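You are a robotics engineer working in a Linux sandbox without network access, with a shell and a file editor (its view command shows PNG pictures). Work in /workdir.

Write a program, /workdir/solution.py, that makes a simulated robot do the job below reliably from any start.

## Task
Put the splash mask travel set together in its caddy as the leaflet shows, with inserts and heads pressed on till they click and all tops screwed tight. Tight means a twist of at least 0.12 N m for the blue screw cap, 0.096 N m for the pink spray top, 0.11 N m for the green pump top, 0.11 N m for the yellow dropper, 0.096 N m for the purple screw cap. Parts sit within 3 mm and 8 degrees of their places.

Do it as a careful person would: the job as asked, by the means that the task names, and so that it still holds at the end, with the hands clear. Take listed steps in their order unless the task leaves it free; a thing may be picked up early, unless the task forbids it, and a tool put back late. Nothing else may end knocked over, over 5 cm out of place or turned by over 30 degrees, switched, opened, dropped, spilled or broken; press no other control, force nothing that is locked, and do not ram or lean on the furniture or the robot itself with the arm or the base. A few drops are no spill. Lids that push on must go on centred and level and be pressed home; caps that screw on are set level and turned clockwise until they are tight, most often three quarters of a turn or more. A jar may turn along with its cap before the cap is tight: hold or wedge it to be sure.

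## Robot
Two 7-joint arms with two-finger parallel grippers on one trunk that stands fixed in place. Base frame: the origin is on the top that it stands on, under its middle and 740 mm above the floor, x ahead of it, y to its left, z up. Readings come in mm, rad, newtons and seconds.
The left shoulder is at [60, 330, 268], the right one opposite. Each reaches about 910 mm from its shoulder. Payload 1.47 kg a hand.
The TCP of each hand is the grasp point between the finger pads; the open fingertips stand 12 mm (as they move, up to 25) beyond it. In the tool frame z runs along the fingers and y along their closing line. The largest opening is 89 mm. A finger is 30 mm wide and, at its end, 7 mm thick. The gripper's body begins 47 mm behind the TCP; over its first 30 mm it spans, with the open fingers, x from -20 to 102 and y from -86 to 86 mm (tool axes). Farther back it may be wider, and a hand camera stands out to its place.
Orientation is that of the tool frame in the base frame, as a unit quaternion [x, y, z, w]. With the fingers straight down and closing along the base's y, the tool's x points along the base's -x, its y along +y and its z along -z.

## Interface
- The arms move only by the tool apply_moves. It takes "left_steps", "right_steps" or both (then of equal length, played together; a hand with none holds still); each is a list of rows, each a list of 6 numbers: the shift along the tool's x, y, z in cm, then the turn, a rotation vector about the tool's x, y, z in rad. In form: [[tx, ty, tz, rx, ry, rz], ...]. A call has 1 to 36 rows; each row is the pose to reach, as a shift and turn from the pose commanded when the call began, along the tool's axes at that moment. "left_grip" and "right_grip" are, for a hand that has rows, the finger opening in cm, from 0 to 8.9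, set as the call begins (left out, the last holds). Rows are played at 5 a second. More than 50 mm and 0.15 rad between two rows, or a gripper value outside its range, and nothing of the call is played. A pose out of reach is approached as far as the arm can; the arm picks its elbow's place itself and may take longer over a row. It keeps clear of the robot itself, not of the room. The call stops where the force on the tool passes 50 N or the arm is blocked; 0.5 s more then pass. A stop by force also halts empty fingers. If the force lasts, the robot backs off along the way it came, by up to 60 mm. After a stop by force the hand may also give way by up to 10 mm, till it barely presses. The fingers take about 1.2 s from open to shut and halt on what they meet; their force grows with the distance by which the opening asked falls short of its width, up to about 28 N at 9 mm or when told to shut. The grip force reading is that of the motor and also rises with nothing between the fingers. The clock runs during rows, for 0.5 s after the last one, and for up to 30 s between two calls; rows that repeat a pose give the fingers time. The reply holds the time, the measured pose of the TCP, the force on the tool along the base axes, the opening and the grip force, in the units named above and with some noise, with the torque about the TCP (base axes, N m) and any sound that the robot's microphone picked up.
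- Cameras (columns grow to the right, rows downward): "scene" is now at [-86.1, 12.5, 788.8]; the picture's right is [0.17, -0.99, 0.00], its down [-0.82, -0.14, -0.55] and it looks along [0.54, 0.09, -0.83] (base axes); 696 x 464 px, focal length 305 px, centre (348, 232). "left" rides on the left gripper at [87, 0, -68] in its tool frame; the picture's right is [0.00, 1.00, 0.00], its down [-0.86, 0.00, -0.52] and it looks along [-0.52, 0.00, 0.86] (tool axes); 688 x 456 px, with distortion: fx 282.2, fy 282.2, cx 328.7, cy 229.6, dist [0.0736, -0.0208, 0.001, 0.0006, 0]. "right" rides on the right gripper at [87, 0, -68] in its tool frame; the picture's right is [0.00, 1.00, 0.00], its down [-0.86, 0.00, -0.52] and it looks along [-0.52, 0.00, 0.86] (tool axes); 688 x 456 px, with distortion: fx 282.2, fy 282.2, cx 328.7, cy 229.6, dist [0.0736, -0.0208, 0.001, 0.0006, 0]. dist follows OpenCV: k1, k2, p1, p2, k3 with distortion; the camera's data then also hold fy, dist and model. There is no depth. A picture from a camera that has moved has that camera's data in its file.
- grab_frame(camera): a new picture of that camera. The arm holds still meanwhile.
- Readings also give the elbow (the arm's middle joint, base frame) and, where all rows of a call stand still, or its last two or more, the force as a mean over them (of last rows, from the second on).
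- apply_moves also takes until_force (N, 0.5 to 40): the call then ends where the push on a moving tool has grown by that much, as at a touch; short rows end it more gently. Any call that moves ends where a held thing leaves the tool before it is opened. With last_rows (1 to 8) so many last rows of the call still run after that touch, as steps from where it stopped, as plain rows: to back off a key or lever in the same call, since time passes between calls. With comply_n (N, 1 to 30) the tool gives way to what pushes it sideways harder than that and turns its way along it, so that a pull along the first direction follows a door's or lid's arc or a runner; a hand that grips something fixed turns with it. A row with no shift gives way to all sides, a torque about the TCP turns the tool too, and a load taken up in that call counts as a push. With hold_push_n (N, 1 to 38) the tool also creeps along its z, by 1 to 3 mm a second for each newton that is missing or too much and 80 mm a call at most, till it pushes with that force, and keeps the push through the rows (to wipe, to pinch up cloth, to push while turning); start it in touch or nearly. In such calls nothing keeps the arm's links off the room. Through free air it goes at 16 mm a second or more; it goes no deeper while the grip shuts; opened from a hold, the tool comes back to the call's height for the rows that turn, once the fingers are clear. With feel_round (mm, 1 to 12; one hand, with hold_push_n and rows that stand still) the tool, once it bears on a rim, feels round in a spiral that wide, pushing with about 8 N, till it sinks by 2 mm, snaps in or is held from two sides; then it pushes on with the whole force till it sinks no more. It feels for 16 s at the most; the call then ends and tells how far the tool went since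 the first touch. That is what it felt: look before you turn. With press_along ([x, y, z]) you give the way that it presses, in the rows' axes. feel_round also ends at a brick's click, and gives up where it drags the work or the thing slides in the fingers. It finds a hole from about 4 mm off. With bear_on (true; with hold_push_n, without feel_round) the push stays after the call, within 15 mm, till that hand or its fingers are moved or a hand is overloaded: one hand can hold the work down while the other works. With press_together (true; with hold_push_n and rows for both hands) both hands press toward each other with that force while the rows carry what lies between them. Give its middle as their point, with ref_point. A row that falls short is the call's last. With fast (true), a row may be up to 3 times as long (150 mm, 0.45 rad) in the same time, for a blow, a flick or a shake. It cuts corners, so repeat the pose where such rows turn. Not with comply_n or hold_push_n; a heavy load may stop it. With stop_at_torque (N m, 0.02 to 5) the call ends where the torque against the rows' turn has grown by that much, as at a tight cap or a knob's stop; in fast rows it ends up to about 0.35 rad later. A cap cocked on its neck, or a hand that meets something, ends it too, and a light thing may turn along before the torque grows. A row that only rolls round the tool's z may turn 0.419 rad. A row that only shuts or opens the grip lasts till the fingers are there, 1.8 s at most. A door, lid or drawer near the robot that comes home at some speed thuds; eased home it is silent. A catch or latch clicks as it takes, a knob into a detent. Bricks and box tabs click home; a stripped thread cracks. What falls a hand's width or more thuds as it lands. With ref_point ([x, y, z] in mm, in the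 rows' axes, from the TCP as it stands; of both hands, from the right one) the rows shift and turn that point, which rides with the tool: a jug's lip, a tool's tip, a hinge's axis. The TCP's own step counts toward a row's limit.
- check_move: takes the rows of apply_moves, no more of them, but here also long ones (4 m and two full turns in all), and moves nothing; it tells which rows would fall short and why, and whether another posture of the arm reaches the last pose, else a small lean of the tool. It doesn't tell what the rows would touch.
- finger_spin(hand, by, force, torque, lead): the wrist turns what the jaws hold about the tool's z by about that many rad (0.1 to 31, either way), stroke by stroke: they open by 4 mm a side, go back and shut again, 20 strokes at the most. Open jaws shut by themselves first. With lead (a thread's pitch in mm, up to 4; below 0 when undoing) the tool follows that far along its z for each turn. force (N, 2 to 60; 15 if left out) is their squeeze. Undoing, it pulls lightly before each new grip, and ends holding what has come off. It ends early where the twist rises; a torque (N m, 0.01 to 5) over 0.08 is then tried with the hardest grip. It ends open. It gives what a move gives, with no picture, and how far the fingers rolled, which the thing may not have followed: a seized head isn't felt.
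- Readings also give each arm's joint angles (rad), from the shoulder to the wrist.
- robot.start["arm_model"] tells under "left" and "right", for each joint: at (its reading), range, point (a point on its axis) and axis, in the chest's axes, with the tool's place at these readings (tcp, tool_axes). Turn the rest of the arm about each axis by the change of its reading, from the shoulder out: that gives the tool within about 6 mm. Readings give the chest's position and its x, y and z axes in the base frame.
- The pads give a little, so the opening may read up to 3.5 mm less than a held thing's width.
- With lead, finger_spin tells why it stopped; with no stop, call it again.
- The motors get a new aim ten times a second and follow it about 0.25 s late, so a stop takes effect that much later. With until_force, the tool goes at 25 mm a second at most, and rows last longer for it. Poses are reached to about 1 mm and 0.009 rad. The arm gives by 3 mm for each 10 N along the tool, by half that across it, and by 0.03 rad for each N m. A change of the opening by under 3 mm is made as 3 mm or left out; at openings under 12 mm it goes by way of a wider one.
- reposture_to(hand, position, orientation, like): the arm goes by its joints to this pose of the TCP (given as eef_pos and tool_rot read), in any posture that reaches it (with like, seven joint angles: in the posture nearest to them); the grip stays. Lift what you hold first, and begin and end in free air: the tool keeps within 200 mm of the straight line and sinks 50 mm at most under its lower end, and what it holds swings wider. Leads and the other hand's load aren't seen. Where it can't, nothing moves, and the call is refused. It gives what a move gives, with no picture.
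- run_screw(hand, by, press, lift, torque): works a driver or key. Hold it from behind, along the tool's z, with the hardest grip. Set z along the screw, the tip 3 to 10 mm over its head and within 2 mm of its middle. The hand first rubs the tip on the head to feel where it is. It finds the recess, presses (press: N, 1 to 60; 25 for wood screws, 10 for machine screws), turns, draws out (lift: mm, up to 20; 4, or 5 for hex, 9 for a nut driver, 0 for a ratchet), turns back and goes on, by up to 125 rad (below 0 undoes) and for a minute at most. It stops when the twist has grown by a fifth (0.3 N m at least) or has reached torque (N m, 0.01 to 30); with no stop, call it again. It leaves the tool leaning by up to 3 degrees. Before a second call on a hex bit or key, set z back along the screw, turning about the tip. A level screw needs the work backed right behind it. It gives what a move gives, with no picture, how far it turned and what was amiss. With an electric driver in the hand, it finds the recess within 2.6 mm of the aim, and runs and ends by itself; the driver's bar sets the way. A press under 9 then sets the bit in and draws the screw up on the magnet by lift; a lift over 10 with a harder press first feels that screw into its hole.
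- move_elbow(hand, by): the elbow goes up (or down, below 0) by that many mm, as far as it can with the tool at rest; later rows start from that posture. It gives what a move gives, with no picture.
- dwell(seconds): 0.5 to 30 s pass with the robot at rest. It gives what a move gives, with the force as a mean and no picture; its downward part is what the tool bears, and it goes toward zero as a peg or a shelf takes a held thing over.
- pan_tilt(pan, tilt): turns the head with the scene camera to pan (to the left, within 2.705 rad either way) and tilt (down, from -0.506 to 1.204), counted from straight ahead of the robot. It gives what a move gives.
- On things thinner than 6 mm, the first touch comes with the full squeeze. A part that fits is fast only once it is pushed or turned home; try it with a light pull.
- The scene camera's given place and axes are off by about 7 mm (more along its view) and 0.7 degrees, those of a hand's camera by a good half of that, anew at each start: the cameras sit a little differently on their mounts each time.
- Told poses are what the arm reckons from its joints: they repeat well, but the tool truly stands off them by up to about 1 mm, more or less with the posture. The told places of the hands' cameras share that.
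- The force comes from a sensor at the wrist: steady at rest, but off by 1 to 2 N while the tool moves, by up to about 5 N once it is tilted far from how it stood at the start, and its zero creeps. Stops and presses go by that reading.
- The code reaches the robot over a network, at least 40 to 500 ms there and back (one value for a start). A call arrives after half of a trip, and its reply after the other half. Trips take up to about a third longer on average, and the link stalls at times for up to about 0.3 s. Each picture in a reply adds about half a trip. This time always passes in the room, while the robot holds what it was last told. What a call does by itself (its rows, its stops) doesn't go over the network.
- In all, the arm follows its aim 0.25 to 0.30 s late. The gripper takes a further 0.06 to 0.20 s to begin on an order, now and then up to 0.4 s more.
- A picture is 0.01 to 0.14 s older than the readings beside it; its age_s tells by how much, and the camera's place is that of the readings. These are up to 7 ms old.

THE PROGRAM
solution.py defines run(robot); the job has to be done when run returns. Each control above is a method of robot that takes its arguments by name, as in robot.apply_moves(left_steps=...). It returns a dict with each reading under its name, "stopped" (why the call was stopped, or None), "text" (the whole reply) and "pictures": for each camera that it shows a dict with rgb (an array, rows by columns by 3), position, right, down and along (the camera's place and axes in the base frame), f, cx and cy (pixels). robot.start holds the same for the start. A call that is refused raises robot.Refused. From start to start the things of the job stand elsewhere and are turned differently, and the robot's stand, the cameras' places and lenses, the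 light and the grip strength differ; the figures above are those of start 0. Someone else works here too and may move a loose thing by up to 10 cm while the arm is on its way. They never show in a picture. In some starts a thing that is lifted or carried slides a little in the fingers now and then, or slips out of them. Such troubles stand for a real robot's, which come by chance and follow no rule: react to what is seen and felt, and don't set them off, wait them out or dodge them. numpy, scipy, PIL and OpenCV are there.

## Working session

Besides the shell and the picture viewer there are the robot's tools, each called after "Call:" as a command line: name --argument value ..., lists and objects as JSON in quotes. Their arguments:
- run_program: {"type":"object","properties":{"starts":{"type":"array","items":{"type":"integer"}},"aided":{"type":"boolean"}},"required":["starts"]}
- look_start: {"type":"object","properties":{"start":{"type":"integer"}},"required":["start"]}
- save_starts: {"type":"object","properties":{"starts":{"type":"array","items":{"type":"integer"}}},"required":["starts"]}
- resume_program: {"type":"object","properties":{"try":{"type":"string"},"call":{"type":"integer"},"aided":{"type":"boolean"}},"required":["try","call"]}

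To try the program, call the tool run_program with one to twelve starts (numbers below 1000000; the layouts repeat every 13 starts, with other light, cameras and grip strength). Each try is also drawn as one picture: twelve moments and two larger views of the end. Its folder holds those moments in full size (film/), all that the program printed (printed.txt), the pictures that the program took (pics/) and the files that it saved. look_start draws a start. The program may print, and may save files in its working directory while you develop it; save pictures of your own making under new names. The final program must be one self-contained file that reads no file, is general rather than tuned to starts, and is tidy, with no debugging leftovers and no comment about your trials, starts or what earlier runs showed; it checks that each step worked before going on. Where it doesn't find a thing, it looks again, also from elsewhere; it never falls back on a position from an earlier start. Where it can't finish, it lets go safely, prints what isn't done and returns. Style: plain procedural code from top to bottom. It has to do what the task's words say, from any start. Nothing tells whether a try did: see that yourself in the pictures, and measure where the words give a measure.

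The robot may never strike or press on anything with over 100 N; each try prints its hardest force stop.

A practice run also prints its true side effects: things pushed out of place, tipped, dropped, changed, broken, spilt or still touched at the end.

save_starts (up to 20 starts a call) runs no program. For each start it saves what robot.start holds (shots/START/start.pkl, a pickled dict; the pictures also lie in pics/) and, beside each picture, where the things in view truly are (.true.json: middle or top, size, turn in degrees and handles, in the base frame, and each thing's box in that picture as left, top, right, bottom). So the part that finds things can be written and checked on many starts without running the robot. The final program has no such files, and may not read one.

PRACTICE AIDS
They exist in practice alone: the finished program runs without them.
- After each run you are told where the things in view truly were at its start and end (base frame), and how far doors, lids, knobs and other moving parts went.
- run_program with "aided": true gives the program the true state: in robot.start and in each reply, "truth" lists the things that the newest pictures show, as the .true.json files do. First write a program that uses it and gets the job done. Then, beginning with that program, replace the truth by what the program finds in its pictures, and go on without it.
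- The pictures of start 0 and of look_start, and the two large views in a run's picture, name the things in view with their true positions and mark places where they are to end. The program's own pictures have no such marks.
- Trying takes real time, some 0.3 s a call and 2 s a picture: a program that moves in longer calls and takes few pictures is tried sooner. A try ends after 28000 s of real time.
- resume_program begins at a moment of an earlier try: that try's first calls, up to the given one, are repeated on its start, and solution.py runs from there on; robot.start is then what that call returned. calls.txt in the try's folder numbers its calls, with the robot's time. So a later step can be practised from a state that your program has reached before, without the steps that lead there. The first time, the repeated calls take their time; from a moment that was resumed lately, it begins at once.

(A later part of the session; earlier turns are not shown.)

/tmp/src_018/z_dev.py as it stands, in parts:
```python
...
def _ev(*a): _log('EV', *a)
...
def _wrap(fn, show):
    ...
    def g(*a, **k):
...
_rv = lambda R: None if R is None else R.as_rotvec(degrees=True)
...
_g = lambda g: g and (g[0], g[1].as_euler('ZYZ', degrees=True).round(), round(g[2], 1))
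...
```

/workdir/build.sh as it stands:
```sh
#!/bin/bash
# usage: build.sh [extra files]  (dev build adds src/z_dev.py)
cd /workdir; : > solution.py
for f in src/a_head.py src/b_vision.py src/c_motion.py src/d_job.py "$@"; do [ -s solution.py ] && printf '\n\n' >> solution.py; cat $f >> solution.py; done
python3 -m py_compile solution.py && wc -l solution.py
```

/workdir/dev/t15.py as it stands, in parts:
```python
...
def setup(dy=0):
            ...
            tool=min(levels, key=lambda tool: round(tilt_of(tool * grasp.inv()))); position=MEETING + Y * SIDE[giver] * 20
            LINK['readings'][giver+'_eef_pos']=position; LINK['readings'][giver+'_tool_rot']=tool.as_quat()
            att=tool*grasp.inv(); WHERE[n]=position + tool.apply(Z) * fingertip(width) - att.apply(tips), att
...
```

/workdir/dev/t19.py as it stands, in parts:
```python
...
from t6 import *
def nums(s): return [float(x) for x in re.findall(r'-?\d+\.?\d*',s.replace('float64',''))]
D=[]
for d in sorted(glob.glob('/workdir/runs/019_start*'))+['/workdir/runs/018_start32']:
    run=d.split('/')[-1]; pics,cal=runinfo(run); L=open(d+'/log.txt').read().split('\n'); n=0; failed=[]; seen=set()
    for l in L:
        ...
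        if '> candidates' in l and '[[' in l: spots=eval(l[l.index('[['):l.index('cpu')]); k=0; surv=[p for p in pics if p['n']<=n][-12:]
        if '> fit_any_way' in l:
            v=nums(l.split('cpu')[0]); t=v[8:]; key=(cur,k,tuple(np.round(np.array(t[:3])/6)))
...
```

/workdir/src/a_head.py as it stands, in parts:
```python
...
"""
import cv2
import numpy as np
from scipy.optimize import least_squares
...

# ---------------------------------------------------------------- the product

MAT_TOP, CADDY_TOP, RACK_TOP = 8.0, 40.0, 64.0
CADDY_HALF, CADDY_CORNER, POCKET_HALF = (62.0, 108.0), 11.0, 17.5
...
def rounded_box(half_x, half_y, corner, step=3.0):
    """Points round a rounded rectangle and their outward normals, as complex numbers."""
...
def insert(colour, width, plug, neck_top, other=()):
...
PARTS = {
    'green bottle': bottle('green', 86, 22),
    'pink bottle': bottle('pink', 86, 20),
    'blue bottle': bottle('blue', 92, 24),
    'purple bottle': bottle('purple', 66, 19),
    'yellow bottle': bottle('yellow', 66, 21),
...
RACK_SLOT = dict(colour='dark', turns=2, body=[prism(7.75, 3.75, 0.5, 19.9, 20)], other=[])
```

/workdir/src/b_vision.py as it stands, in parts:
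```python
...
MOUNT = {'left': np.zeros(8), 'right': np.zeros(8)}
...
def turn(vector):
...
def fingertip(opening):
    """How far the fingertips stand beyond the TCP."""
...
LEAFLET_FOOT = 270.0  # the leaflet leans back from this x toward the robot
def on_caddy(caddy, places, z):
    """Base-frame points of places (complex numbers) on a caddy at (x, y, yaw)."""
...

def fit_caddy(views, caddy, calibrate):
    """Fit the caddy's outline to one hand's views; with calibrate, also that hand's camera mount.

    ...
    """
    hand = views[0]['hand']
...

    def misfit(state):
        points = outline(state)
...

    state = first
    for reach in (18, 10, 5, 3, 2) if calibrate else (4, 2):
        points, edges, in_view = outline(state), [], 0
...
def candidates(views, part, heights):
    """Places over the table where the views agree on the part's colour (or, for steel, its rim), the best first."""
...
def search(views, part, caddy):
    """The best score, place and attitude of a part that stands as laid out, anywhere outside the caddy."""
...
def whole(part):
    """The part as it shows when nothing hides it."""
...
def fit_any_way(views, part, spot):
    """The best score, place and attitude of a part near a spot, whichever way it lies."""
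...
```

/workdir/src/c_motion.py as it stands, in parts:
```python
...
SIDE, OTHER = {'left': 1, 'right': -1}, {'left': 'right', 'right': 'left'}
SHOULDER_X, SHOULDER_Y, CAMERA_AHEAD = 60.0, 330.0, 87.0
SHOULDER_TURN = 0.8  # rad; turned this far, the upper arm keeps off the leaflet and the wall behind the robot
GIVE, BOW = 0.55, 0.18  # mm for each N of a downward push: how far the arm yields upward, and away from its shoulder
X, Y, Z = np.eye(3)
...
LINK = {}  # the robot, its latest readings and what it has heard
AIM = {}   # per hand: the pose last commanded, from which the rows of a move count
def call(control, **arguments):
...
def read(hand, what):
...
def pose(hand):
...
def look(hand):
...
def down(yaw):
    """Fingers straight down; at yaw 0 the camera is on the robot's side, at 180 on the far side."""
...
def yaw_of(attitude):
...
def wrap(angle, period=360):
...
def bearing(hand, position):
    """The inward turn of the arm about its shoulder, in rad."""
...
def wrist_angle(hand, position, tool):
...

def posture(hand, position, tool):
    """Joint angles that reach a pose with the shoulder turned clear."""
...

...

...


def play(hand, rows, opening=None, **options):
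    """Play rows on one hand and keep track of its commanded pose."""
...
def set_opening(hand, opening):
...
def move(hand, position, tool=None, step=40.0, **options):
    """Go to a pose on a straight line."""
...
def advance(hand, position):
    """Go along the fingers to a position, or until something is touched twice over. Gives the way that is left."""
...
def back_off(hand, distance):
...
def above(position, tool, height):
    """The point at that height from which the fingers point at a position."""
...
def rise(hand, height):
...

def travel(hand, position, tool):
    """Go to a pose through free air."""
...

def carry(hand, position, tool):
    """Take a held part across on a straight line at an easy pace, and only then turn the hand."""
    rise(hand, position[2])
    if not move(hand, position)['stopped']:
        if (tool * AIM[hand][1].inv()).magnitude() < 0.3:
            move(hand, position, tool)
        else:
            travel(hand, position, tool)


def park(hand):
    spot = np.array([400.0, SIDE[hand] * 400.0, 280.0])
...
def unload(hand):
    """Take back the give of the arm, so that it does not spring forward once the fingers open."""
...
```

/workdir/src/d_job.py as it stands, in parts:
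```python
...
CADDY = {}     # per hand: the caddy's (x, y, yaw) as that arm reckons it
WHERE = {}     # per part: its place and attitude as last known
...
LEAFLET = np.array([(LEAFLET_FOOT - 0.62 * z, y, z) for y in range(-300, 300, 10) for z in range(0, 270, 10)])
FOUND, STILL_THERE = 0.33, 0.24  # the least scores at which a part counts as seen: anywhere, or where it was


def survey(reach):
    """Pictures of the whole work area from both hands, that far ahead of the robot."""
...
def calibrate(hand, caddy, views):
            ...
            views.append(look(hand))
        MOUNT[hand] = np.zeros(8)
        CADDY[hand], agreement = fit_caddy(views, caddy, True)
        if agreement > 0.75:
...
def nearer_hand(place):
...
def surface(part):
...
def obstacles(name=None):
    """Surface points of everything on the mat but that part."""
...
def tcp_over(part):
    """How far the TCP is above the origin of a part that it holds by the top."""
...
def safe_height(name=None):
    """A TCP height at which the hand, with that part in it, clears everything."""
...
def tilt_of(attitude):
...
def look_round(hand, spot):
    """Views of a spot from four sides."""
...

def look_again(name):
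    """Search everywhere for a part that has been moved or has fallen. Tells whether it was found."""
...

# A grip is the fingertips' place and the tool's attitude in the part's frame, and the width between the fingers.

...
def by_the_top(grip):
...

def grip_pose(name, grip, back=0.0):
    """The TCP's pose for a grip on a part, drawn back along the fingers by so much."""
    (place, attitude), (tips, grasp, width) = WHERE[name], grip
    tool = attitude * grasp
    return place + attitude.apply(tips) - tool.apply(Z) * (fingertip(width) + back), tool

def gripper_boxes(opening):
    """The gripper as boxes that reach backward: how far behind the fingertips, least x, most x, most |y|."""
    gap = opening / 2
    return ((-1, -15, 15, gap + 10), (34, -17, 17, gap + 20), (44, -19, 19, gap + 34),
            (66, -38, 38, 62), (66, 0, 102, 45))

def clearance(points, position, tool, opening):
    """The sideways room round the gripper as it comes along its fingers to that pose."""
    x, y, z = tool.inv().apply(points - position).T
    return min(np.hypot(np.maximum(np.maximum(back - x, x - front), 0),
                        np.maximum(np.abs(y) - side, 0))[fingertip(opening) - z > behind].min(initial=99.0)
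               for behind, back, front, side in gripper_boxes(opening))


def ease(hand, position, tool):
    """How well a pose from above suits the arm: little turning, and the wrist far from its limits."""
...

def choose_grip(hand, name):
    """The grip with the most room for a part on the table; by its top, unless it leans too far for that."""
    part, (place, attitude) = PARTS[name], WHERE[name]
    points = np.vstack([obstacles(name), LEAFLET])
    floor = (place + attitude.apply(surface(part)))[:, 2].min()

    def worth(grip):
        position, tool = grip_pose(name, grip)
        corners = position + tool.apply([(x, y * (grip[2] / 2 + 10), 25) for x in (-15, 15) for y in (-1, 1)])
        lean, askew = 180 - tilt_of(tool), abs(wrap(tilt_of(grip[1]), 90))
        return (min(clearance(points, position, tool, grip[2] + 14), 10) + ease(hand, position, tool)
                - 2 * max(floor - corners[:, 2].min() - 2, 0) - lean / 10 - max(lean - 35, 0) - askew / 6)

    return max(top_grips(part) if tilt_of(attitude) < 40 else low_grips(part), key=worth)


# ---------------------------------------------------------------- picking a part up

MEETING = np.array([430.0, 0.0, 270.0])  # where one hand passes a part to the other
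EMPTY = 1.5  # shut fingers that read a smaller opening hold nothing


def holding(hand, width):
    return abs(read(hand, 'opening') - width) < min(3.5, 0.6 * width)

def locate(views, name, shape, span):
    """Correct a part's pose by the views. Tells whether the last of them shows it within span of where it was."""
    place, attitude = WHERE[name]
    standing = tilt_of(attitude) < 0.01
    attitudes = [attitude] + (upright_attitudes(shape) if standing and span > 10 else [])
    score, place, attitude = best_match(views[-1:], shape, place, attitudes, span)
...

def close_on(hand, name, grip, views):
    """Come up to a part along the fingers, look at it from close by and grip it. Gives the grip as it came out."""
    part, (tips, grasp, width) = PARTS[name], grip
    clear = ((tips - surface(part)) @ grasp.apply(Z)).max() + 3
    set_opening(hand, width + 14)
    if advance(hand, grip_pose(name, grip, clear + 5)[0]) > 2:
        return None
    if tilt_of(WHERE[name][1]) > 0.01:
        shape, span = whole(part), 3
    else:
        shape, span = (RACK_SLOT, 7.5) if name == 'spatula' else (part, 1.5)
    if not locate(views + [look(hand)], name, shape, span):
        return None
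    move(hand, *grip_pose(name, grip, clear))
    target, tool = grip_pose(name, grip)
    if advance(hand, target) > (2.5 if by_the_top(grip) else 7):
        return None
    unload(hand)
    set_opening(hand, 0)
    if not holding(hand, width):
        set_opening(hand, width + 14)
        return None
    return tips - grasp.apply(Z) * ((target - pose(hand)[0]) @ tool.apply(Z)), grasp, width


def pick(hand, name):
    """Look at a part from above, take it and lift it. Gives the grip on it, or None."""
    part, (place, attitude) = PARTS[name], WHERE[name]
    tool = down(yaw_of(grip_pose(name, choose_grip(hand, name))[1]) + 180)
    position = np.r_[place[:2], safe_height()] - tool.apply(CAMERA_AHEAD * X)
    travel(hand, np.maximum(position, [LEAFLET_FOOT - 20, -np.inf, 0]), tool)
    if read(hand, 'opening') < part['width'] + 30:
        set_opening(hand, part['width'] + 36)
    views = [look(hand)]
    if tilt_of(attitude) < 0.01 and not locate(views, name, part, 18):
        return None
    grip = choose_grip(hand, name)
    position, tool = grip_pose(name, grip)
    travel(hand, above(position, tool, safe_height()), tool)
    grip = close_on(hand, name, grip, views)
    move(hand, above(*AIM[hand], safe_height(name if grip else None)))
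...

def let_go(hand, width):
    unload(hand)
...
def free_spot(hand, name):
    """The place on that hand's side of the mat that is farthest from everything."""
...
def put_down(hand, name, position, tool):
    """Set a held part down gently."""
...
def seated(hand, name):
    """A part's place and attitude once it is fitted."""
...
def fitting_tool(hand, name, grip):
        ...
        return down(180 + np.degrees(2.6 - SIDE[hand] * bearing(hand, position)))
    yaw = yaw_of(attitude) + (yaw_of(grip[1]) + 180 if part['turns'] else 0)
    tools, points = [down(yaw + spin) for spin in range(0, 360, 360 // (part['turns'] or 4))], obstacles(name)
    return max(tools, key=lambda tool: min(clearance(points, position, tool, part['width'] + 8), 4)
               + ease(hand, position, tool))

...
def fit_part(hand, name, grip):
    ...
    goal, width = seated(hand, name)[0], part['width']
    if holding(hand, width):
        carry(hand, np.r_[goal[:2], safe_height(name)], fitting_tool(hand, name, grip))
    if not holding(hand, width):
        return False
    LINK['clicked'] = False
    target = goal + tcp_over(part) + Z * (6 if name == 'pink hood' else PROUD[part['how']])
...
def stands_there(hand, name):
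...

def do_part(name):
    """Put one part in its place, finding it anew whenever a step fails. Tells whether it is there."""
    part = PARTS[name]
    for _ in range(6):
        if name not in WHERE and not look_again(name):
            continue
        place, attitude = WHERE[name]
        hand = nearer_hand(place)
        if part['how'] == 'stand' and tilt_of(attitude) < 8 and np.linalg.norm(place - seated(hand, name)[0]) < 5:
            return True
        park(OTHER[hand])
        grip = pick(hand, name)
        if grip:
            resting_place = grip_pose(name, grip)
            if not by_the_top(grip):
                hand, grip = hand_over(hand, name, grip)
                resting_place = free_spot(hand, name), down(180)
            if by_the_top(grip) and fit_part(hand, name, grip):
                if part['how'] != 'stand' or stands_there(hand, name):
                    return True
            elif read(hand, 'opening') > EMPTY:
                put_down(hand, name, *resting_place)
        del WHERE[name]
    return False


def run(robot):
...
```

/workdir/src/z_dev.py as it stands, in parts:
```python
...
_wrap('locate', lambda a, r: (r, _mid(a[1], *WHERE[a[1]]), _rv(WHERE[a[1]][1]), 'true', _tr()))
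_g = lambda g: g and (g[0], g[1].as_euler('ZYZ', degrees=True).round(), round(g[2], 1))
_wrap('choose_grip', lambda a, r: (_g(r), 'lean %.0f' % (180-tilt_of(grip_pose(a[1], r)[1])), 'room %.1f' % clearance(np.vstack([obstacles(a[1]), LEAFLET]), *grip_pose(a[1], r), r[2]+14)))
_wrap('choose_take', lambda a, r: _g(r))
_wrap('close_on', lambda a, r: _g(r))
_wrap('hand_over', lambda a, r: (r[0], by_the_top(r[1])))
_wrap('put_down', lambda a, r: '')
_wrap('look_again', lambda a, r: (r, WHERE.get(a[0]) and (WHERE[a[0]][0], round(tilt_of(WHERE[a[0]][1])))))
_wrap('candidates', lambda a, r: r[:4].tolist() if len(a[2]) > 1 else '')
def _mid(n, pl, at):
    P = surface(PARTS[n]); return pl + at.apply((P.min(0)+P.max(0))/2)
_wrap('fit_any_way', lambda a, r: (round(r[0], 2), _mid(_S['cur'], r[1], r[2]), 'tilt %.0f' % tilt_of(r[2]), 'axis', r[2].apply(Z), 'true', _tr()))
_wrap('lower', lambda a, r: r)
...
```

```bash
cd /workdir && rm -rf /tmp/src_019 && cp -r src /tmp/src_019 && python3 - <<'E'
import re
def sub(path, old, new):
    s=open(path).read(); assert s.count(old)==1, (path, old[:50], s.count(old)); open(path,'w').write(s.replace(old,new))
def between(path, a, b, new):
    s=open(path).read(); i=s.index(a); j=s.index(b,i) if b else len(s); open(path,'w').write(s[:i]+new+s[j:])
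V,M,J='src/b_vision.py','src/c_motion.py','src/d_job.py'
# ---- caddy fit always calibrates
between(V,'def fit_caddy','    def misfit(state):','''def fit_caddy(views, caddy):
    """Fit the caddy's outline, and with it the camera's mount, to one hand's views.

    Gives the caddy's (x, y, yaw) and the share of the edge points in view that fit.
    """
    rim, outward = rounded_box(*CADDY_HALF, CADDY_CORNER)
    # The state: the caddy's x, y and yaw, the growth of its outline, and the mount.
    first, spread = np.r_[caddy, np.zeros(9)], np.array([50, 50, 2, 0.3, 10, 10, 10, 2, 2, 2, 1, 1])

    def outline(state, grow=0.0):
        MOUNT[views[0]['hand']] = state[4:]
        return on_caddy(state, rim + outward * (state[3] + grow), CADDY_TOP)

''')
sub(V,"(18, 10, 5, 3, 2) if calibrate else (4, 2)","(18, 10, 5, 3, 2)")
sub(J,"""        MOUNT[hand] = np.zeros(8)
        CADDY[hand], agreement = fit_caddy(views, caddy, True)""","        CADDY[hand], agreement = fit_caddy(views, caddy)")
# ---- postures
sub(M,"SHOULDER_TURN = 0.8  # rad; turned this far, the upper arm keeps off the leaflet and the wall behind the robot\n",
"""# The upper arm keeps off the leaflet and the wall behind the robot with these angles of the first two joints (rad).
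SHOULDER_TURN, LEAST_TURN, MOST_SWING = 0.8, 0.55, 0.7
""")
between(M,'def posture','def play','''def pose_at(hand, angles):
    """The TCP's pose at these joint angles."""
    model = LINK['robot'].start['arm_model'][hand]
    tcp, tool = np.array(model['tcp']), Rotation.from_matrix(np.transpose(model['tool_axes']))
    for angle, at, point, axis in list(zip(angles, model['at'], model['point'], model['axis']))[::-1]:
        joint = Rotation.from_rotvec(np.multiply(axis, angle - at))
        tcp, tool = point + joint.apply(tcp - point), joint * tool
    return tcp + LINK['readings']['chest position'], tool


def posture(hand, position, tool):
    """Joint angles that reach a pose with the upper arm clear; None if there are none."""
    def misfit(angles):
        tcp, attitude = pose_at(hand, angles)
        return np.r_[tcp - position, 200 * (attitude * tool.inv()).as_rotvec(), 10 * (angles[0] - shoulder), angles[1]]

    shoulder = max(SHOULDER_TURN, bearing(hand, position) + 0.4)
    low, high = np.transpose(LINK['robot'].start['arm_model'][hand]['range']) + [[0.1], [-0.1]]
    low[0], high[1] = LEAST_TURN, MOST_SWING
    for roll in (wrist_angle(hand, position, tool), -2.2, 2.2):
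        guess = np.clip([shoulder, -0.3, bearing(hand, position) - shoulder, 2.2, 0, 1.2, roll], low + 0.1, high - 0.1)
        fit = least_squares(misfit, guess, bounds=(low, high), max_nfev=30)
        if np.linalg.norm(fit.fun[:6]) < 2:
            return fit.x
    return None


''')
between(M,'def travel','def carry','''def swing(hand, position, tool, angles, splits=2):
    """Go to a pose by the joints; in two halves, if the robot finds no way. Tells whether the hand got there."""
    try:
        stopped = call('reposture_to', hand=hand, position=position.tolist(), orientation=tool.as_quat().tolist(),
                       like=angles.tolist())['stopped']
    except LINK['robot'].Refused:
        halfway = (read(hand, 'joint angles') + angles) / 2
        middle, turned = pose_at(hand, halfway)
        return (splits > 0 and swing(hand, np.r_[middle[:2], max(middle[2], 280)], turned, halfway, splits - 1)
                and swing(hand, position, tool, angles, splits - 1))
    AIM[hand] = pose(hand) if stopped else (position, tool)
    return not stopped


def travel(hand, position, tool):
    """Go to a pose through free air. Tells whether the hand got there."""
    angles = posture(hand, position, tool)
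    rise(hand, min(position[2], 240.0))
    return angles is not None and swing(hand, np.array(position, float), tool, angles)


''')
between(M,'def carry','def park','''def carry(hand, position, tool):
    """Take a held part across on a straight line, and only then turn the hand. Tells whether it got there."""
    rise(hand, position[2])
    if move(hand, position)['stopped']:
        return False
    if (tool * AIM[hand][1].inv()).magnitude() < 0.3:
        return not move(hand, position, tool)['stopped']
    return travel(hand, position, tool)


''')
# ---- looking again
sub(J,"FOUND, STILL_THERE = 0.33, 0.24  # the least scores at which a part counts as seen: anywhere, or where it was\n",
"""# The least scores at which a part counts as seen: beyond doubt, anywhere at all, and where it was before.
SURE, FOUND, STILL_THERE = 0.55, 0.33, 0.24
""")
between(J,'def look_again','# ------','''def look_again(name, reaches):
    """Search everywhere for a part that has been moved or has fallen. Tells whether it was found."""
    part = PARTS[name]
    known = [place + attitude.apply(piece) for other, (place, attitude) in WHERE.items()
             for piece in PARTS[other]['body'] + PARTS[other]['other']]
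    for hand in SIDE:
        park(hand)
        set_opening(hand, 89)
    views = [dict(view, known=known) for reach in reaches for view in survey(reach)]
    spots, found = list(candidates(views, part, np.arange(MAT_TOP + 6, 125, 8))[:4]), [(0.0, None, None)]
    score, place, attitude = search(views, part, CADDY['left'])
    if score > FOUND:
        spots.insert(0, place + attitude.apply(part['body'][0].mean(0)))
    while spots and found[-1][0] < SURE:
        spot = spots.pop(0)
        hand = nearer_hand(spot)
        park(OTHER[hand])
        found.append(fit_any_way([dict(view, known=known) for view in look_round(hand, spot)], part, spot))
    score, place, attitude = max(found, key=lambda result: result[0])
    if score > FOUND:
        levels = np.r_[part['rest'], part['seat'], part['hang'] + np.array([MAT_TOP, CADDY_TOP, RACK_TOP])]
        level = levels[np.abs(levels - place[2]).argmin()]
        standing = tilt_of(attitude) < 8 and abs(level - place[2]) < 5
        WHERE[name] = (np.r_[place[:2], level], turn(Z * yaw_of(attitude))) if standing else (place, attitude)
    return score > FOUND


''')
# ---- grips
between(J,'# A grip is the','def grip_pose','''# The fingertips' place and the tool's attitude in the part's frame, the width between the fingers, and what
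# the grip is good for: to 'fit' the part, to 'pass' it to the other hand, or only to 'move' it to a free spot.
Grip = namedtuple('Grip', 'tips grasp width use')
DETOUR = {'fit': 0, 'pass': 4, 'move': 14}  # how much more room, in mm, makes each use worth its while
TRIED = []  # the TCP poses at which a grip has failed


def top_grips(part):
    """The grips in which a part can be fitted."""
    return [Grip(Z * part['grip'], down(yaw), part['width'], 'fit')
            for yaw in range(0, 360, {0: 30, 4: 90}.get(part['turns'], 180))]


def low_grips(part):
    """Grips on the lower end of a part, which leave its top free for the other hand."""
    points = surface(part)
    points = points[points[:, 2] < part['hold']]
    middle, grips = np.r_[points[:, :2].mean(0), part['hold']], []
    for roll in range(0, 360, 90 if part['turns'] > 1 else 15):
        for pitch in (68, 90, 112, 180):
            lean = turn(Z * roll) * turn(Y * pitch)
            tips = middle + lean.apply([{90: 15, 180: 0}.get(pitch, 17), 0, -6 * (pitch < 180)])
            grips += [Grip(tips, lean * down(yaw), np.ptp(points @ lean.apply(Y)), 'pass') for yaw in (0, 180)]
    return grips


def plain_grips(part, attitude):
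    """Grips from straight above, wherever the part is narrowest as it lies."""
    points, middle = surface(part), part['body'][0].mean(0)
    grasps = [attitude.inv() * down(yaw) for yaw in range(0, 360, 4)]
    widths = np.array([np.ptp(points @ grasp.apply(Y)) for grasp in grasps])
    steady = (widths < np.minimum(np.roll(widths, 1), np.roll(widths, -1)) + 0.15) & (widths < 74)
    return [Grip(middle + grasp.apply([slide, np.quantile((points - middle) @ grasp.apply(Y), [0, 1]).mean(), 6]),
                 grasp, width, 'move')
            for grasp, width, use in zip(grasps, widths, steady) if use for slide in (0, -10, 10)]


''')
sub(J,"(place, attitude), (tips, grasp, width) = WHERE[name], grip\n    tool = attitude * grasp\n    return place + attitude.apply(tips) - tool.apply(Z) * (fingertip(width) + back), tool",
"place, attitude = WHERE[name]\n    tool = attitude * grip.grasp\n    return place + attitude.apply(grip.tips) - tool.apply(Z) * (fingertip(grip.width) + back), tool")
sub(J,"((-1, -15, 15, gap + 10), (34, -17, 17, gap + 20), (44, -19, 19, gap + 34),",
"((-1, -15, 15, gap + 8), (18, -15, 15, gap + 11), (34, -17, 17, gap + 20), (44, -19, 19, gap + 34),")
between(J,'def clearance','def ease','''def clearance(points, position, tool, opening):
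    """The sideways room round the gripper as it comes along its fingers to that pose; below 0 if it has none."""
    x, y, z = tool.inv().apply(points - position).T
    return min(np.max([back - x, x - front, np.abs(y) - side], 0)[fingertip(opening) - z > behind].min(initial=99.0)
               for behind, back, front, side in gripper_boxes(opening))


''')
between(J,'def choose_grip','# ------','''def choose_grip(hand, name):
    """The best grip within reach on a part that is on the table, or None."""
    part, (place, attitude) = PARTS[name], WHERE[name]
    points = np.vstack([obstacles(name), LEAFLET])
    floor = (place + attitude.apply(surface(part)))[:, 2].min()

    def worth(grip):
        position, tool = grip_pose(name, grip)
        room, lean = clearance(points, position, tool, grip.width + 6), 180 - tilt_of(tool)
        corners = position + tool.apply([(x, y * (grip.width / 2 + 10), 25) for x in (-15, 15) for y in (-1, 1)])
        askew = abs(wrap(tilt_of(grip.grasp), 90)) * (grip.use == 'pass')
        failures = sum(np.linalg.norm(position - at) < 6 and (tool * way.inv()).magnitude() < 0.2 for at, way in TRIED)
        return (min(room, 14) + 3 * min(room, 0) + ease(hand, position, tool) - DETOUR[grip.use] - 8 * failures
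                - 2 * max(floor - corners[:, 2].min() - 2, 0) - lean / 10 - max(lean - 35, 0) - askew / 6)

    grips = (top_grips(part) if tilt_of(attitude) < 40 else low_grips(part)) + plain_grips(part, attitude)
    for grip in sorted(grips, key=worth, reverse=True)[:30]:
        position, tool = grip_pose(name, grip)
        if all(posture(hand, spot, tool) is not None for spot in (position, above(position, tool, safe_height()))):
            return grip
    return None


''')
between(J,'def close_on','def let_go','''def close_on(hand, name, grip, views):
    """Come up to a part along the fingers, look at it from close by and grip it. Gives the grip as it came out."""
    part, standing = PARTS[name], tilt_of(WHERE[name][1]) < 0.01
    clear = ((grip.tips - surface(part)) @ grip.grasp.apply(Z)).max() + 3
    opening = grip.width + np.clip(12 + 2 * clearance(obstacles(name), *grip_pose(name, grip), grip.width + 14), 6, 14)
    set_opening(hand, grip.width + 14)
    if advance(hand, grip_pose(name, grip, clear + 5)[0]) > 2:
        return None
    shape, span = (whole(part), 3) if not standing else (RACK_SLOT, 7.5) if name == 'spatula' else (part, 1.5)
    if not locate(views + [look(hand)], name, shape, span) and standing:
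        return None
    move(hand, *grip_pose(name, grip, clear), opening=opening)
    target, tool = grip_pose(name, grip)
    if advance(hand, target) > (2.5 if grip.use == 'fit' else 7):
        return None
    unload(hand)
    set_opening(hand, 0)
    if not holding(hand, grip.width):
        set_opening(hand, opening)
        return None
    return grip._replace(tips=grip.tips - grip.grasp.apply(Z) * ((target - pose(hand)[0]) @ tool.apply(Z)))


def pick(hand, name):
    """Look at a part from above, take it and lift it. Gives the grip on it, or None."""
    part, (place, attitude), grip = PARTS[name], WHERE[name], choose_grip(hand, name)
    if not grip:
        return None
    tool = down(yaw_of(grip_pose(name, grip)[1]) + 180)
    position = np.r_[place[:2], safe_height()] - tool.apply(CAMERA_AHEAD * X)
    if not travel(hand, np.maximum(position, [LEAFLET_FOOT - 20, -np.inf, 0]), tool):
        travel(hand, np.r_[place[:2], safe_height()], tool)
    if read(hand, 'opening') < part['width'] + 30:
        set_opening(hand, part['width'] + 36)
    views = [look(hand)]
    if tilt_of(attitude) < 0.01:
        grip = locate(views, name, part, 18) and choose_grip(hand, name)
    if not grip:
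        return None
    position, tool = grip_pose(name, grip)
    if not travel(hand, above(position, tool, safe_height()), tool):
        return None
    grip = close_on(hand, name, grip, views)
    if not grip:
        TRIED.append((position, tool))
    move(hand, above(*AIM[hand], safe_height(name if grip else None)))
    return grip


def choose_take(taker, name, grip):
    """The top grip for a part that the other hand holds out: clear of that hand, and across it where that fits."""
    position, tool = pose(OTHER[taker])
    boxes = [np.mgrid[back:front:9j, -side:side:9j, -behind - 15:25 - behind:3j].reshape(3, -1).T
             for behind, back, front, side in gripper_boxes(grip.width)[2:]]
    points = position + tool.apply(np.vstack(boxes))
    square = abs(wrap(tilt_of(grip.grasp), 90)) < 1

    def worth(take):
        place, attitude = grip_pose(name, take)
        across, angles = abs(attitude.apply(X) @ tool.apply(Y)), posture(taker, place, attitude)
        strain = 9 if angles is None else max(abs(angles[6]) - 2.3, 0)
        room = clearance(points, place, attitude, take.width + 14)
        return min(room, 5) + (2 if square else -2) * across - 10 * strain

    return max(top_grips(PARTS[name]), key=worth)


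def hand_over(giver, name, grip):
    """Hold a fallen part out for the other hand to take by its top. Gives the hand that then has it, and its grip."""
    taker, part, side = OTHER[giver], PARTS[name], SIDE[giver]
    # Both hands lean toward each other by the same angle.
    tools = [turn(-X * side * (180 - tilt_of(grip.grasp)) / 2) * down(side * yaw) for yaw in (-90, 90)]
    tool = min(tools, key=lambda tool: round(side * (tool * grip.grasp.inv()).apply(Z)[1], 2))
    if not (holding(giver, grip.width) and carry(giver, MEETING + Y * side * 20, tool) and holding(giver, grip.width)):
        return giver, grip
    position, tool = pose(giver)
    attitude = tool * grip.grasp.inv()
    WHERE[name] = position + tool.apply(Z) * fingertip(grip.width) - attitude.apply(grip.tips), attitude
    take = choose_take(taker, name, grip)
    position, tool = grip_pose(name, take, surface(part)[:, 2].max() - part['grip'] + 80)
    if not travel(taker, position - tool.apply(40 * X), tool):
        return giver, grip
    views = [look(taker)]
    move(taker, position)
    take = locate(views, name, whole(part), 4.5) and close_on(taker, name, take, views)
    keeper, empty = (taker, giver) if take else (giver, taker)
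    set_opening(empty, read(empty, 'opening') + 16)
    back_off(empty, 100)
    park(empty)
    travel(keeper, MEETING, down(180))
    return keeper, take or grip


''')
sub(J,"(yaw_of(grip[1]) + 180 if part['turns'] else 0)","(yaw_of(grip.grasp) + 180 if part['turns'] else 0)")
sub(J,"""    if holding(hand, width):
        carry(hand, np.r_[goal[:2], safe_height(name)], fitting_tool(hand, name, grip))
    if not holding(hand, width):
        return False
""","""    over_goal = np.r_[goal[:2], safe_height(name)], fitting_tool(hand, name, grip)
    if not (holding(hand, width) and carry(hand, *over_goal) and holding(hand, width)):
        return False
""")
between(J,'def do_part','def run','''def do_part(name):
    """Put one part in its place, finding it anew whenever a step fails. Tells whether it is there."""
    part = PARTS[name]
    for _ in range(8):
        if not (name in WHERE or look_again(name, (380, 520)) or look_again(name, (320, 450, 570))):
            return False
        place, attitude = WHERE[name]
        hand = nearer_hand(place)
        if part['how'] == 'stand' and tilt_of(attitude) < 8 and np.linalg.norm(place - seated(hand, name)[0]) < 5:
            return True
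        park(OTHER[hand])
        grip = pick(hand, name)
        if grip:
            came_from = grip_pose(name, grip) if grip.use == 'fit' else None
            if grip.use == 'pass':
                hand, grip = hand_over(hand, name, grip)
            if grip.use == 'fit' and fit_part(hand, name, grip):
                if part['how'] != 'stand' or stands_there(hand, name):
                    return True
            elif read(hand, 'opening') > EMPTY:
                put_down(hand, name, *(came_from or (free_spot(hand, name), down(180))))
        del WHERE[name]
    return False


''')
sub('src/a_head.py','import cv2\n','from collections import namedtuple\n\nimport cv2\n')
D='src/z_dev.py'
sub(D,"_g = lambda g: g and (g[0], g[1].as_euler('ZYZ', degrees=True).round(), round(g[2], 1))","_g = lambda g: g and (g[0], g[1].as_euler('ZYZ', degrees=True).round(), round(g[2], 1), g[3])")
sub(D,"lambda a, r: (_g(r), 'lean","lambda a, r: r and (_g(r), 'lean")
sub(D,"r[2]+14)))","r[2]+6)))")
sub(D,"by_the_top(r[1])","r[1].use == 'fit'")
sub(D,"_wrap('put_down', lambda a, r: '')","_wrap('put_down', lambda a, r: '')\n_tv = travel\ndef travel(*a):\n    r = _tv(*a)\n    if not r: _ev('NOTRAVEL', a[0], a[1], _rv(a[2]))\n    return r")
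E
awk 'length>120{print FILENAME": "FNR}' src/[a-d]*.py; ./build.sh src/z_dev.py
```

```text
1307 solution.py
```

```bash
cd /workdir && cat > dev/t23.py <<'E'
import sys; sys.path.insert(0,'/workdir/dev')
exec(open('/workdir/dev/t15.py').read().split("if __name__")[0])
import time
def room(n,g,s): return clearance(np.vstack([obstacles(n),LEAFLET]),*grip_pose(n,g),g.width+s)
for dy in (0,-100):
    setup(dy); out=[]
    for n,p in PARTS.items():
        t0=time.time(); h=nearer_hand(WHERE[n][0]); g=choose_grip(h,n); t0=time.time()-t0; pos,t=grip_pose(n,g); AIM[h]=pos,t; f=fitting_tool(h,n,g); goal=seated(h,n)[0]
        q=posture(h,np.r_[goal[:2],safe_height(n)],f); q2=posture(h,goal+tcp_over(p),f)
        print('%-19s'%n,h,g.use,'take %.0f room14 %.1f'%((yaw_of(t)+180)%360,room(n,g,14)),'fit %.0f room %.1f'%((yaw_of(f)+180)%360,clearance(obstacles(n),goal+tcp_over(p),f,g[2]+8)),'%.1fs'%t0, q if q is None else q[[0,1,6]], q2 if q2 is None else q2[:2])
        WHERE[n]=goal,turn(Z*p.get('heading',0)); AIM[h]=goal,f
print('reach (left), z=30 / z=200 / z=280')
for y in range(500,-201,-100):
    print('%5d'%y,' '.join(''.join('.x'[posture('left',np.array([x,y,z]),down(180)) is None] for z in (30,200,280)) for x in range(250,701,50)))
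E
python3 dev/t23.py
```

```text
green bottle        right fit take 180 room14 14.0 fit 180 room 84.5 0.0s [1.27 0.29 0.78] [1.27 0.46]
pink bottle         right fit take 180 room14 21.9 fit 180 room 10.0 0.0s [1.19 0.13 0.75] [1.19 0.32]
blue bottle         right fit take 180 room14 94.5 fit 180 room 16.0 0.0s [ 1.1  -0.03  0.71] [1.1  0.17]
purple bottle       right fit take 180 room14 15.7 fit 180 room 26.0 0.0s [1.11 0.31 0.61] [1.11 0.5 ]
yellow bottle       right fit take 180 room14 30.0 fit 180 room 11.5 0.0s [1.02 0.17 0.56] [1.02 0.38]
purple ball insert  left fit take 270 room14 6.8 fit 180 room 30.0 0.1s [1.03 0.21 0.56] [1.03 0.32]
yellow wiper        left fit take 180 room14 15.4 fit 180 room 30.0 0.1s [1.12 0.35 0.61] [1.12 0.44]
blue reducer        left fit take 180 room14 34.0 fit 180 room 99.0 0.1s [1.2  0.19 0.74] [1.2  0.25]
green pump top      left fit take 120 room14 15.7 fit 295 room -14.6 0.1s [ 1.   -0.14  2.65] [1.   0.03]
pink spray top      left fit take 180 room14 41.8 fit 288 room -14.3 0.1s [ 1.11 -0.01  2.6 ] [1.11 0.15]
purple screw cap    left fit take 180 room14 15.6 fit 293 room -15.0 0.2s [1.03 0.2  2.53] [1.03 0.32]
yellow dropper      left fit take 240 room14 14.5 fit 288 room -14.4 0.1s [1.12 0.31 2.5 ] [1.12 0.45]
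blue screw cap      left fit take 180 room14 28.0 fit 283 room -14.8 0.1s [1.2  0.18 2.54] [1.2  0.26]
white pump head     left fit take 270 room14 20.0 fit 270 room -15.0 0.1s [ 0.99 -0.07  2.19] [ 0.99 -0.02]
pink hood           left fit take 180 room14 51.0 fit 180 room -15.0 0.1s [1.11 0.03 0.7 ] [1.11 0.1 ]
spatula             left fit take 270 room14 99.0 fit 180 room -1.0 0.1s [ 0.88 -0.14  0.53] [0.88 0.07]
funnel              left fit take 180 room14 99.0 fit 180 room 1.5 0.1s [0.93 0.05 0.51] [0.93 0.26]
green bottle        right fit take 180 room14 14.0 fit 180 room 84.5 0.0s [1.14 0.03 0.72] [1.14 0.24]
pink bottle         right fit take 180 room14 21.9 fit 180 room 10.0 0.1s [ 1.03 -0.11  0.67] [1.03 0.12]
blue bottle         right fit take 180 room14 94.5 fit 180 room 16.0 0.0s [ 0.91 -0.23  0.59] [ 0.91 -0.01]
purple bottle       right fit take 180 room14 15.7 fit 180 room 26.0 0.0s [0.96 0.1  0.52] [0.96 0.32]
yellow bottle       right fit take 180 room14 30.0 fit 180 room 11.5 0.0s [ 0.84 -0.01  0.44] [0.84 0.23]
purple ball insert  left fit take 270 room14 6.8 fit 180 room 30.0 0.1s [1.17 0.44 0.63] [1.17 0.53]
yellow wiper        left fit take 180 room14 15.4 fit 180 room 30.0 0.1s [1.24 0.63 0.65] [1.23 0.7 ]
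blue reducer        left fit take 180 room14 34.0 fit 180 room 99.0 0.1s [1.32 0.47 0.77] [1.32 0.52]
green pump top      left fit take 120 room14 15.7 fit 285 room -14.3 0.1s [1.17 0.08 2.57] [1.17 0.23]
pink spray top      left fit take 180 room14 41.8 fit 280 room -14.8 0.1s [1.25 0.25 2.52] [1.25 0.37]
purple screw cap    left fit take 180 room14 15.6 fit 285 room -14.8 0.2s [1.17 0.44 2.46] [1.17 0.53]
yellow dropper      left fit take 240 room14 14.5 fit 281 room -14.9 0.1s [1.24 0.61 2.42] [1.21 0.7 ]
blue screw cap      left fit take 180 room14 28.0 fit 276 room -14.3 0.2s [1.32 0.46 2.45] [1.32 0.52]
white pump head     left fit take 270 room14 20.0 fit 270 room -15.0 0.1s [1.16 0.15 2.28] [1.16 0.19]
pink hood           left fit take 180 room14 51.0 fit 180 room -15.0 0.2s [1.25 0.28 0.76] [1.25 0.33]
spatula             left fit take 270 room14 99.0 fit 180 room -1.0 0.1s [1.06 0.05 0.65] [1.06 0.24]
funnel              left fit take 180 room14 99.0 fit 180 room 1.5 0.1s [1.09 0.25 0.61] [1.09 0.44]
reach (left), z=30 / z=200 / z=280
  500 ... ... ... ... ... ... x.. x.. xxx xxx
  400 ... ... ... ... ... ... ... ... x.. xxx
  300 x.. ... ... ... ... ... ... ... x.. xxx
  200 ... ... ... ... ... ... ... ... x.. xxx
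  100 ... ... ... ... ... ... ... ... x.. xxx
    0 ... ... ... ... ... ... ... x.. xxx xxx
 -100 ... ... ... ... ... x.. x.x xxx xxx xxx
 -200 ... ... ... x.. xxx xxx xxx xxx xxx xxx
```

```bash
cd /workdir && python3 - <<'E'
p='src/d_job.py'; s=open(p).read()
old="""key=lambda tool: min(clearance(points, position, tool, part['width'] + 8), 4)
"""
assert old in s
s=s.replace(old,"""key=lambda tool: np.clip(clearance(points, position, tool, part['width'] + 8), 0, 4)
"""); open(p,'w').write(s)
E
cat > dev/t24.py <<'E'
import sys,re,glob,warnings; warnings.filterwarnings('ignore')
exec(open('/workdir/dev/t15.py').read().split("if __name__")[0])
def nums(s): return [float(x) for x in re.findall(r'-?\d+\.?\d*',s.replace('float64',''))]
def room(n,g,s): return clearance(np.vstack([obstacles(n),LEAFLET]),*grip_pose(n,g),g.width+s)
for d in sorted(glob.glob('/workdir/runs/019_start*')):
    dy=-100*(int(d[-2:])%13 in (1,7,9)); seen=set()
    for l in open(d+'/log.txt'):
        if l.startswith('====='): n=l[6:].strip()
        if '> fit_any_way' in l and n not in seen and n!='funnel':
            v=nums(l.split('cpu')[0])
            if v[0]<0.4: continue
            seen.add(n); setup(dy)
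            for m in PARTS:
                if m==n: break
                WHERE[m]=seated('left',m)
            ax=np.array(v[5:8]); at=turn(Z*np.degrees(np.arctan2(ax[1],ax[0])))*turn(Y*v[4]); P=surface(PARTS[n])
            WHERE[n]=np.array(v[1:4])-at.apply((P.min(0)+P.max(0))/2),at
            h=nearer_hand(WHERE[n][0]); g=choose_grip(h,n)
            print(d[-2:],'%-19s'%n,np.array(v[1:5]).round(),g and (g.use,'w%.0f'%g.width,'pitch %.0f lean %.0f room6 %.1f'%(180-tilt_of(g.grasp),180-tilt_of(grip_pose(n,g)[1]),room(n,g,6))))
setup()
for giver in SIDE:
  for n in ('blue screw cap','green pump top'):
    taker=OTHER[giver]; part=PARTS[n]; side=SIDE[giver]
    for grip in low_grips(part)[:8]:
        tools = [turn(-X * side * (180 - tilt_of(grip.grasp)) / 2) * down(side * yaw) for yaw in (-90, 90)]
        tool = min(tools, key=lambda tool: round(side * (tool * grip.grasp.inv()).apply(Z)[1], 2)); position=MEETING + Y * side * 20
        LINK['readings'][giver+'_eef_pos']=position; LINK['readings'][giver+'_tool_rot']=tool.as_quat()
        att=tool*grip.grasp.inv(); WHERE[n]=position + tool.apply(Z) * fingertip(grip.width) - att.apply(grip.tips), att
        take=choose_take(taker,n,grip); p,t=grip_pose(n,take,surface(part)[:, 2].max() - part['grip'] + 80)
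        if giver=='left' or n[0]=='g': print(giver,'p%.0f'%(180-tilt_of(grip.grasp)),'cam %.1f'%tool.apply(X)[2],posture(giver,position,tool),'| x',t.apply(X).round(1),posture(taker,p-t.apply(40*X),t))
E
python3 dev/t24.py
```

```text
36 purple ball insert  [363. 169.  18.  89.] ('pass', 'w12', 'pitch 112 lean 23 room6 1.5')
36 green pump top      [387. 141.  50.  62.] ('pass', 'w4', 'pitch 68 lean 15 room6 14.6')
36 pink spray top      [499. 173.  29. 111.] ('pass', 'w3', 'pitch 90 lean 21 room6 7.2')
36 blue screw cap      [457. 222.  25.  89.] ('pass', 'w32', 'pitch 90 lean 30 room6 2.5')
37 blue bottle         [ 503. -261.   25.   90.] ('pass', 'w34', 'pitch 90 lean 0 room6 77.3')
37 purple bottle       [484. -97.  25.  91.] ('move', 'w66', 'pitch 91 lean 0 room6 6.2')
37 yellow wiper        [396. 182.  15.  22.] ('move', 'w21', 'pitch 22 lean 0 room6 -5.0')
37 green pump top      [361. 284.  78.  87.] ('pass', 'w4', 'pitch 90 lean 3 room6 19.2')
37 blue screw cap      [471. 118.  53.   2.] ('fit', 'w32', 'pitch 0 lean 2 room6 22.3')
38 green bottle        [ 471. -120.   51.    0.] ('fit', 'w34', 'pitch 0 lean 0 room6 -0.4')
38 purple ball insert  [491. 320.  18. 115.] ('pass', 'w12', 'pitch 90 lean 25 room6 2.3')
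38 yellow dropper      [504. 299.  23.  89.] ('pass', 'w6', 'pitch 90 lean 1 room6 22.3')
39 yellow bottle       [ 325. -106.   41.    0.] ('fit', 'w34', 'pitch 0 lean 0 room6 13.6')
39 yellow wiper        [497.   2.  50.  87.] ('move', 'w23', 'pitch 87 lean 0 room6 2.0')
39 pink spray top      [296.  27.  22.  90.] ('pass', 'w3', 'pitch 68 lean 22 room6 11.2')
39 purple screw cap    [486. 109.  57.   0.] ('fit', 'w27', 'pitch 0 lean 0 room6 28.6')
40 green bottle        [420. -46.  83.   0.] ('fit', 'w34', 'pitch 0 lean 0 room6 99.0')
40 pink bottle         [ 400. -226.   46.   54.] ('pass', 'w34', 'pitch 68 lean 14 room6 0.9')
40 yellow wiper        [420.  80.  16. 174.] ('move', 'w20', 'pitch 174 lean 0 room6 0.7')
40 green pump top      [301. 170.  44. 148.] ('pass', 'w4', 'pitch 112 lean 38 room6 -10.1')
40 purple screw cap    [484. -14.  57.   0.] ('fit', 'w27', 'pitch 0 lean 0 room6 14.1')
40 blue screw cap      [555.  66.  22.   2.] ('fit', 'w32', 'pitch 0 lean 2 room6 31.5')
41 pink bottle         [457. -30.  58.  89.] ('pass', 'w34', 'pitch 90 lean 1 room6 60.6')
41 yellow bottle       [ 495. -104.   26.   90.] ('move', 'w35', 'pitch 90 lean 0 room6 13.1')
41 purple ball insert  [505. 296.  17. 134.] ('pass', 'w12', 'pitch 112 lean 33 room6 -0.5')
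41 purple screw cap    [507. 268.  24.   1.] ('fit', 'w27', 'pitch 0 lean 1 room6 15.7')
41 white pump head     [ 494. -104.   37.   74.] ('pass', 'w18', 'pitch 90 lean 16 room6 9.5')
left p68 cam 0.6 [ 1.1  -0.22 -0.55  2.26  0.55  0.82 -1.36] | x [-0.  -0.8 -0.6] [ 1.06 -0.32 -0.53  2.02  0.39  1.11  1.97]
left p68 cam -0.6 [ 1.1  -0.22 -0.55  2.26  0.55  0.82  1.78] | x [-0.  -0.8 -0.6] [ 1.06 -0.32 -0.53  2.02  0.39  1.11  1.97]
left p90 cam 0.7 [ 1.1  -0.24 -0.6   2.33  0.82  0.78 -1.62] | x [ 0.  -0.7 -0.7] [ 1.02 -0.41 -0.59  2.17  0.56  1.03  1.78]
left p90 cam -0.7 [ 1.1  -0.24 -0.6   2.33  0.82  0.78  1.52] | x [ 1.  0. -0.] [ 1.02 -0.62 -0.59  2.38  0.44  0.96  0.26]
left p112 cam 0.8 [ 1.1  -0.24 -0.66  2.38  1.11  0.82 -1.9 ] | x [ 0.  -0.6 -0.8] [ 0.98 -0.47 -0.66  2.28  0.76  1.01  1.56]
left p112 cam -0.8 [ 1.1  -0.24 -0.66  2.38  1.11  0.82  1.24] | x [-0.  -0.6 -0.8] [ 0.98 -0.47 -0.66  2.28  0.76  1.01  1.56]
left p180 cam -1.0 [ 2.21 -1.46 -1.69  2.03 -2.8  -0.5  -1.9 ] | x [ 1.  0. -0.] [ 0.95 -0.19 -1.08  2.61  1.37  1.5  -0.93]
left p180 cam -1.0 [ 2.21 -1.46 -1.69  2.03 -2.8  -0.5  -1.9 ] | x [ 1.  0. -0.] [ 0.95 -0.19 -1.08  2.61  1.37  1.5  -0.93]
left p68 cam 0.6 [ 1.1  -0.22 -0.55  2.26  0.55  0.82 -1.36] | x [-0.  -0.8 -0.6] [ 1.05 -0.33 -0.53  1.99  0.38  1.16  1.98]
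left p68 cam -0.6 [ 1.1  -0.22 -0.55  2.26  0.55  0.82  1.78] | x [-0.  -0.8 -0.6] [ 1.05 -0.33 -0.53  1.99  0.38  1.16  1.98]
left p90 cam 0.7 [ 1.1  -0.24 -0.6   2.33  0.82  0.78 -1.62] | x [ 0.  -0.7 -0.7] [ 1.   -0.43 -0.59  2.14  0.54  1.08  1.79]
left p90 cam -0.7 [ 1.1  -0.24 -0.6   2.33  0.82  0.78  1.52] | x [ 1.  0. -0.] [ 1.   -0.64 -0.59  2.35  0.43  1.02  0.27]
left p112 cam 0.8 [ 1.1  -0.24 -0.66  2.38  1.11  0.82 -1.9 ] | x [ 0.  -0.6 -0.8] [ 0.95 -0.49 -0.66  2.26  0.73  1.06  1.57]
left p112 cam -0.8 [ 1.1  -0.24 -0.66  2.38  1.11  0.82  1.24] | x [-0.  -0.6 -0.8] [ 0.95 -0.49 -0.66  2.26  0.73  1.06  1.57]
left p180 cam -1.0 [ 2.21 -1.46 -1.69  2.03 -2.8  -0.5  -1.9 ] | x [ 1.  0. -0.] [ 0.9  -0.18 -1.1   2.6   1.33  1.55 -0.93]
left p180 cam -1.0 [ 2.21 -1.46 -1.69  2.03 -2.8  -0.5  -1.9 ] | x [ 1.  0. -0.] [ 0.9  -0.18 -1.1   2.6   1.33  1.55 -0.93]
right p68 cam 0.6 [ 1.1  -0.22 -0.55  2.26  0.55  0.82 -1.36] | x [-0.   0.8 -0.6] [ 1.05 -0.33 -0.53  1.99  0.38  1.16  1.98]
right p68 cam -0.6 [ 1.1  -0.22 -0.55  2.26  0.55  0.82  1.78] | x [-0.   0.8 -0.6] [ 1.05 -0.33 -0.53  1.99  0.38  1.16  1.98]
right p90 cam 0.7 [ 1.1  -0.24 -0.6   2.33  0.82  0.78 -1.62] | x [ 0.   0.7 -0.7] [ 1.   -0.43 -0.59  2.14  0.54  1.08  1.79]
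right p90 cam -0.7 [ 1.1  -0.24 -0.6   2.33  0.82  0.78  1.52] | x [ 1. -0. -0.] [ 1.   -0.64 -0.59  2.35  0.43  1.02  0.27]
right p112 cam 0.8 [ 1.1  -0.24 -0.66  2.38  1.11  0.82 -1.9 ] | x [ 0.   0.6 -0.8] [ 0.95 -0.49 -0.66  2.26  0.73  1.06  1.57]
right p112 cam -0.8 [ 1.1  -0.24 -0.66  2.38  1.11  0.82  1.24] | x [-0.   0.6 -0.8] [ 0.95 -0.49 -0.66  2.26  0.73  1.06  1.57]
right p180 cam -1.0 [ 2.21 -1.45 -1.69  2.03 -2.79 -0.5  -1.91] | x [ 1. -0. -0.] [ 0.9  -0.18 -1.1   2.6   1.33  1.55 -0.93]
right p180 cam -1.0 [ 2.21 -1.45 -1.69  2.03 -2.79 -0.5  -1.91] | x [ 1. -0.  0.] [ 0.9  -0.18 -1.1   2.6   1.33  1.55 -0.93]
```

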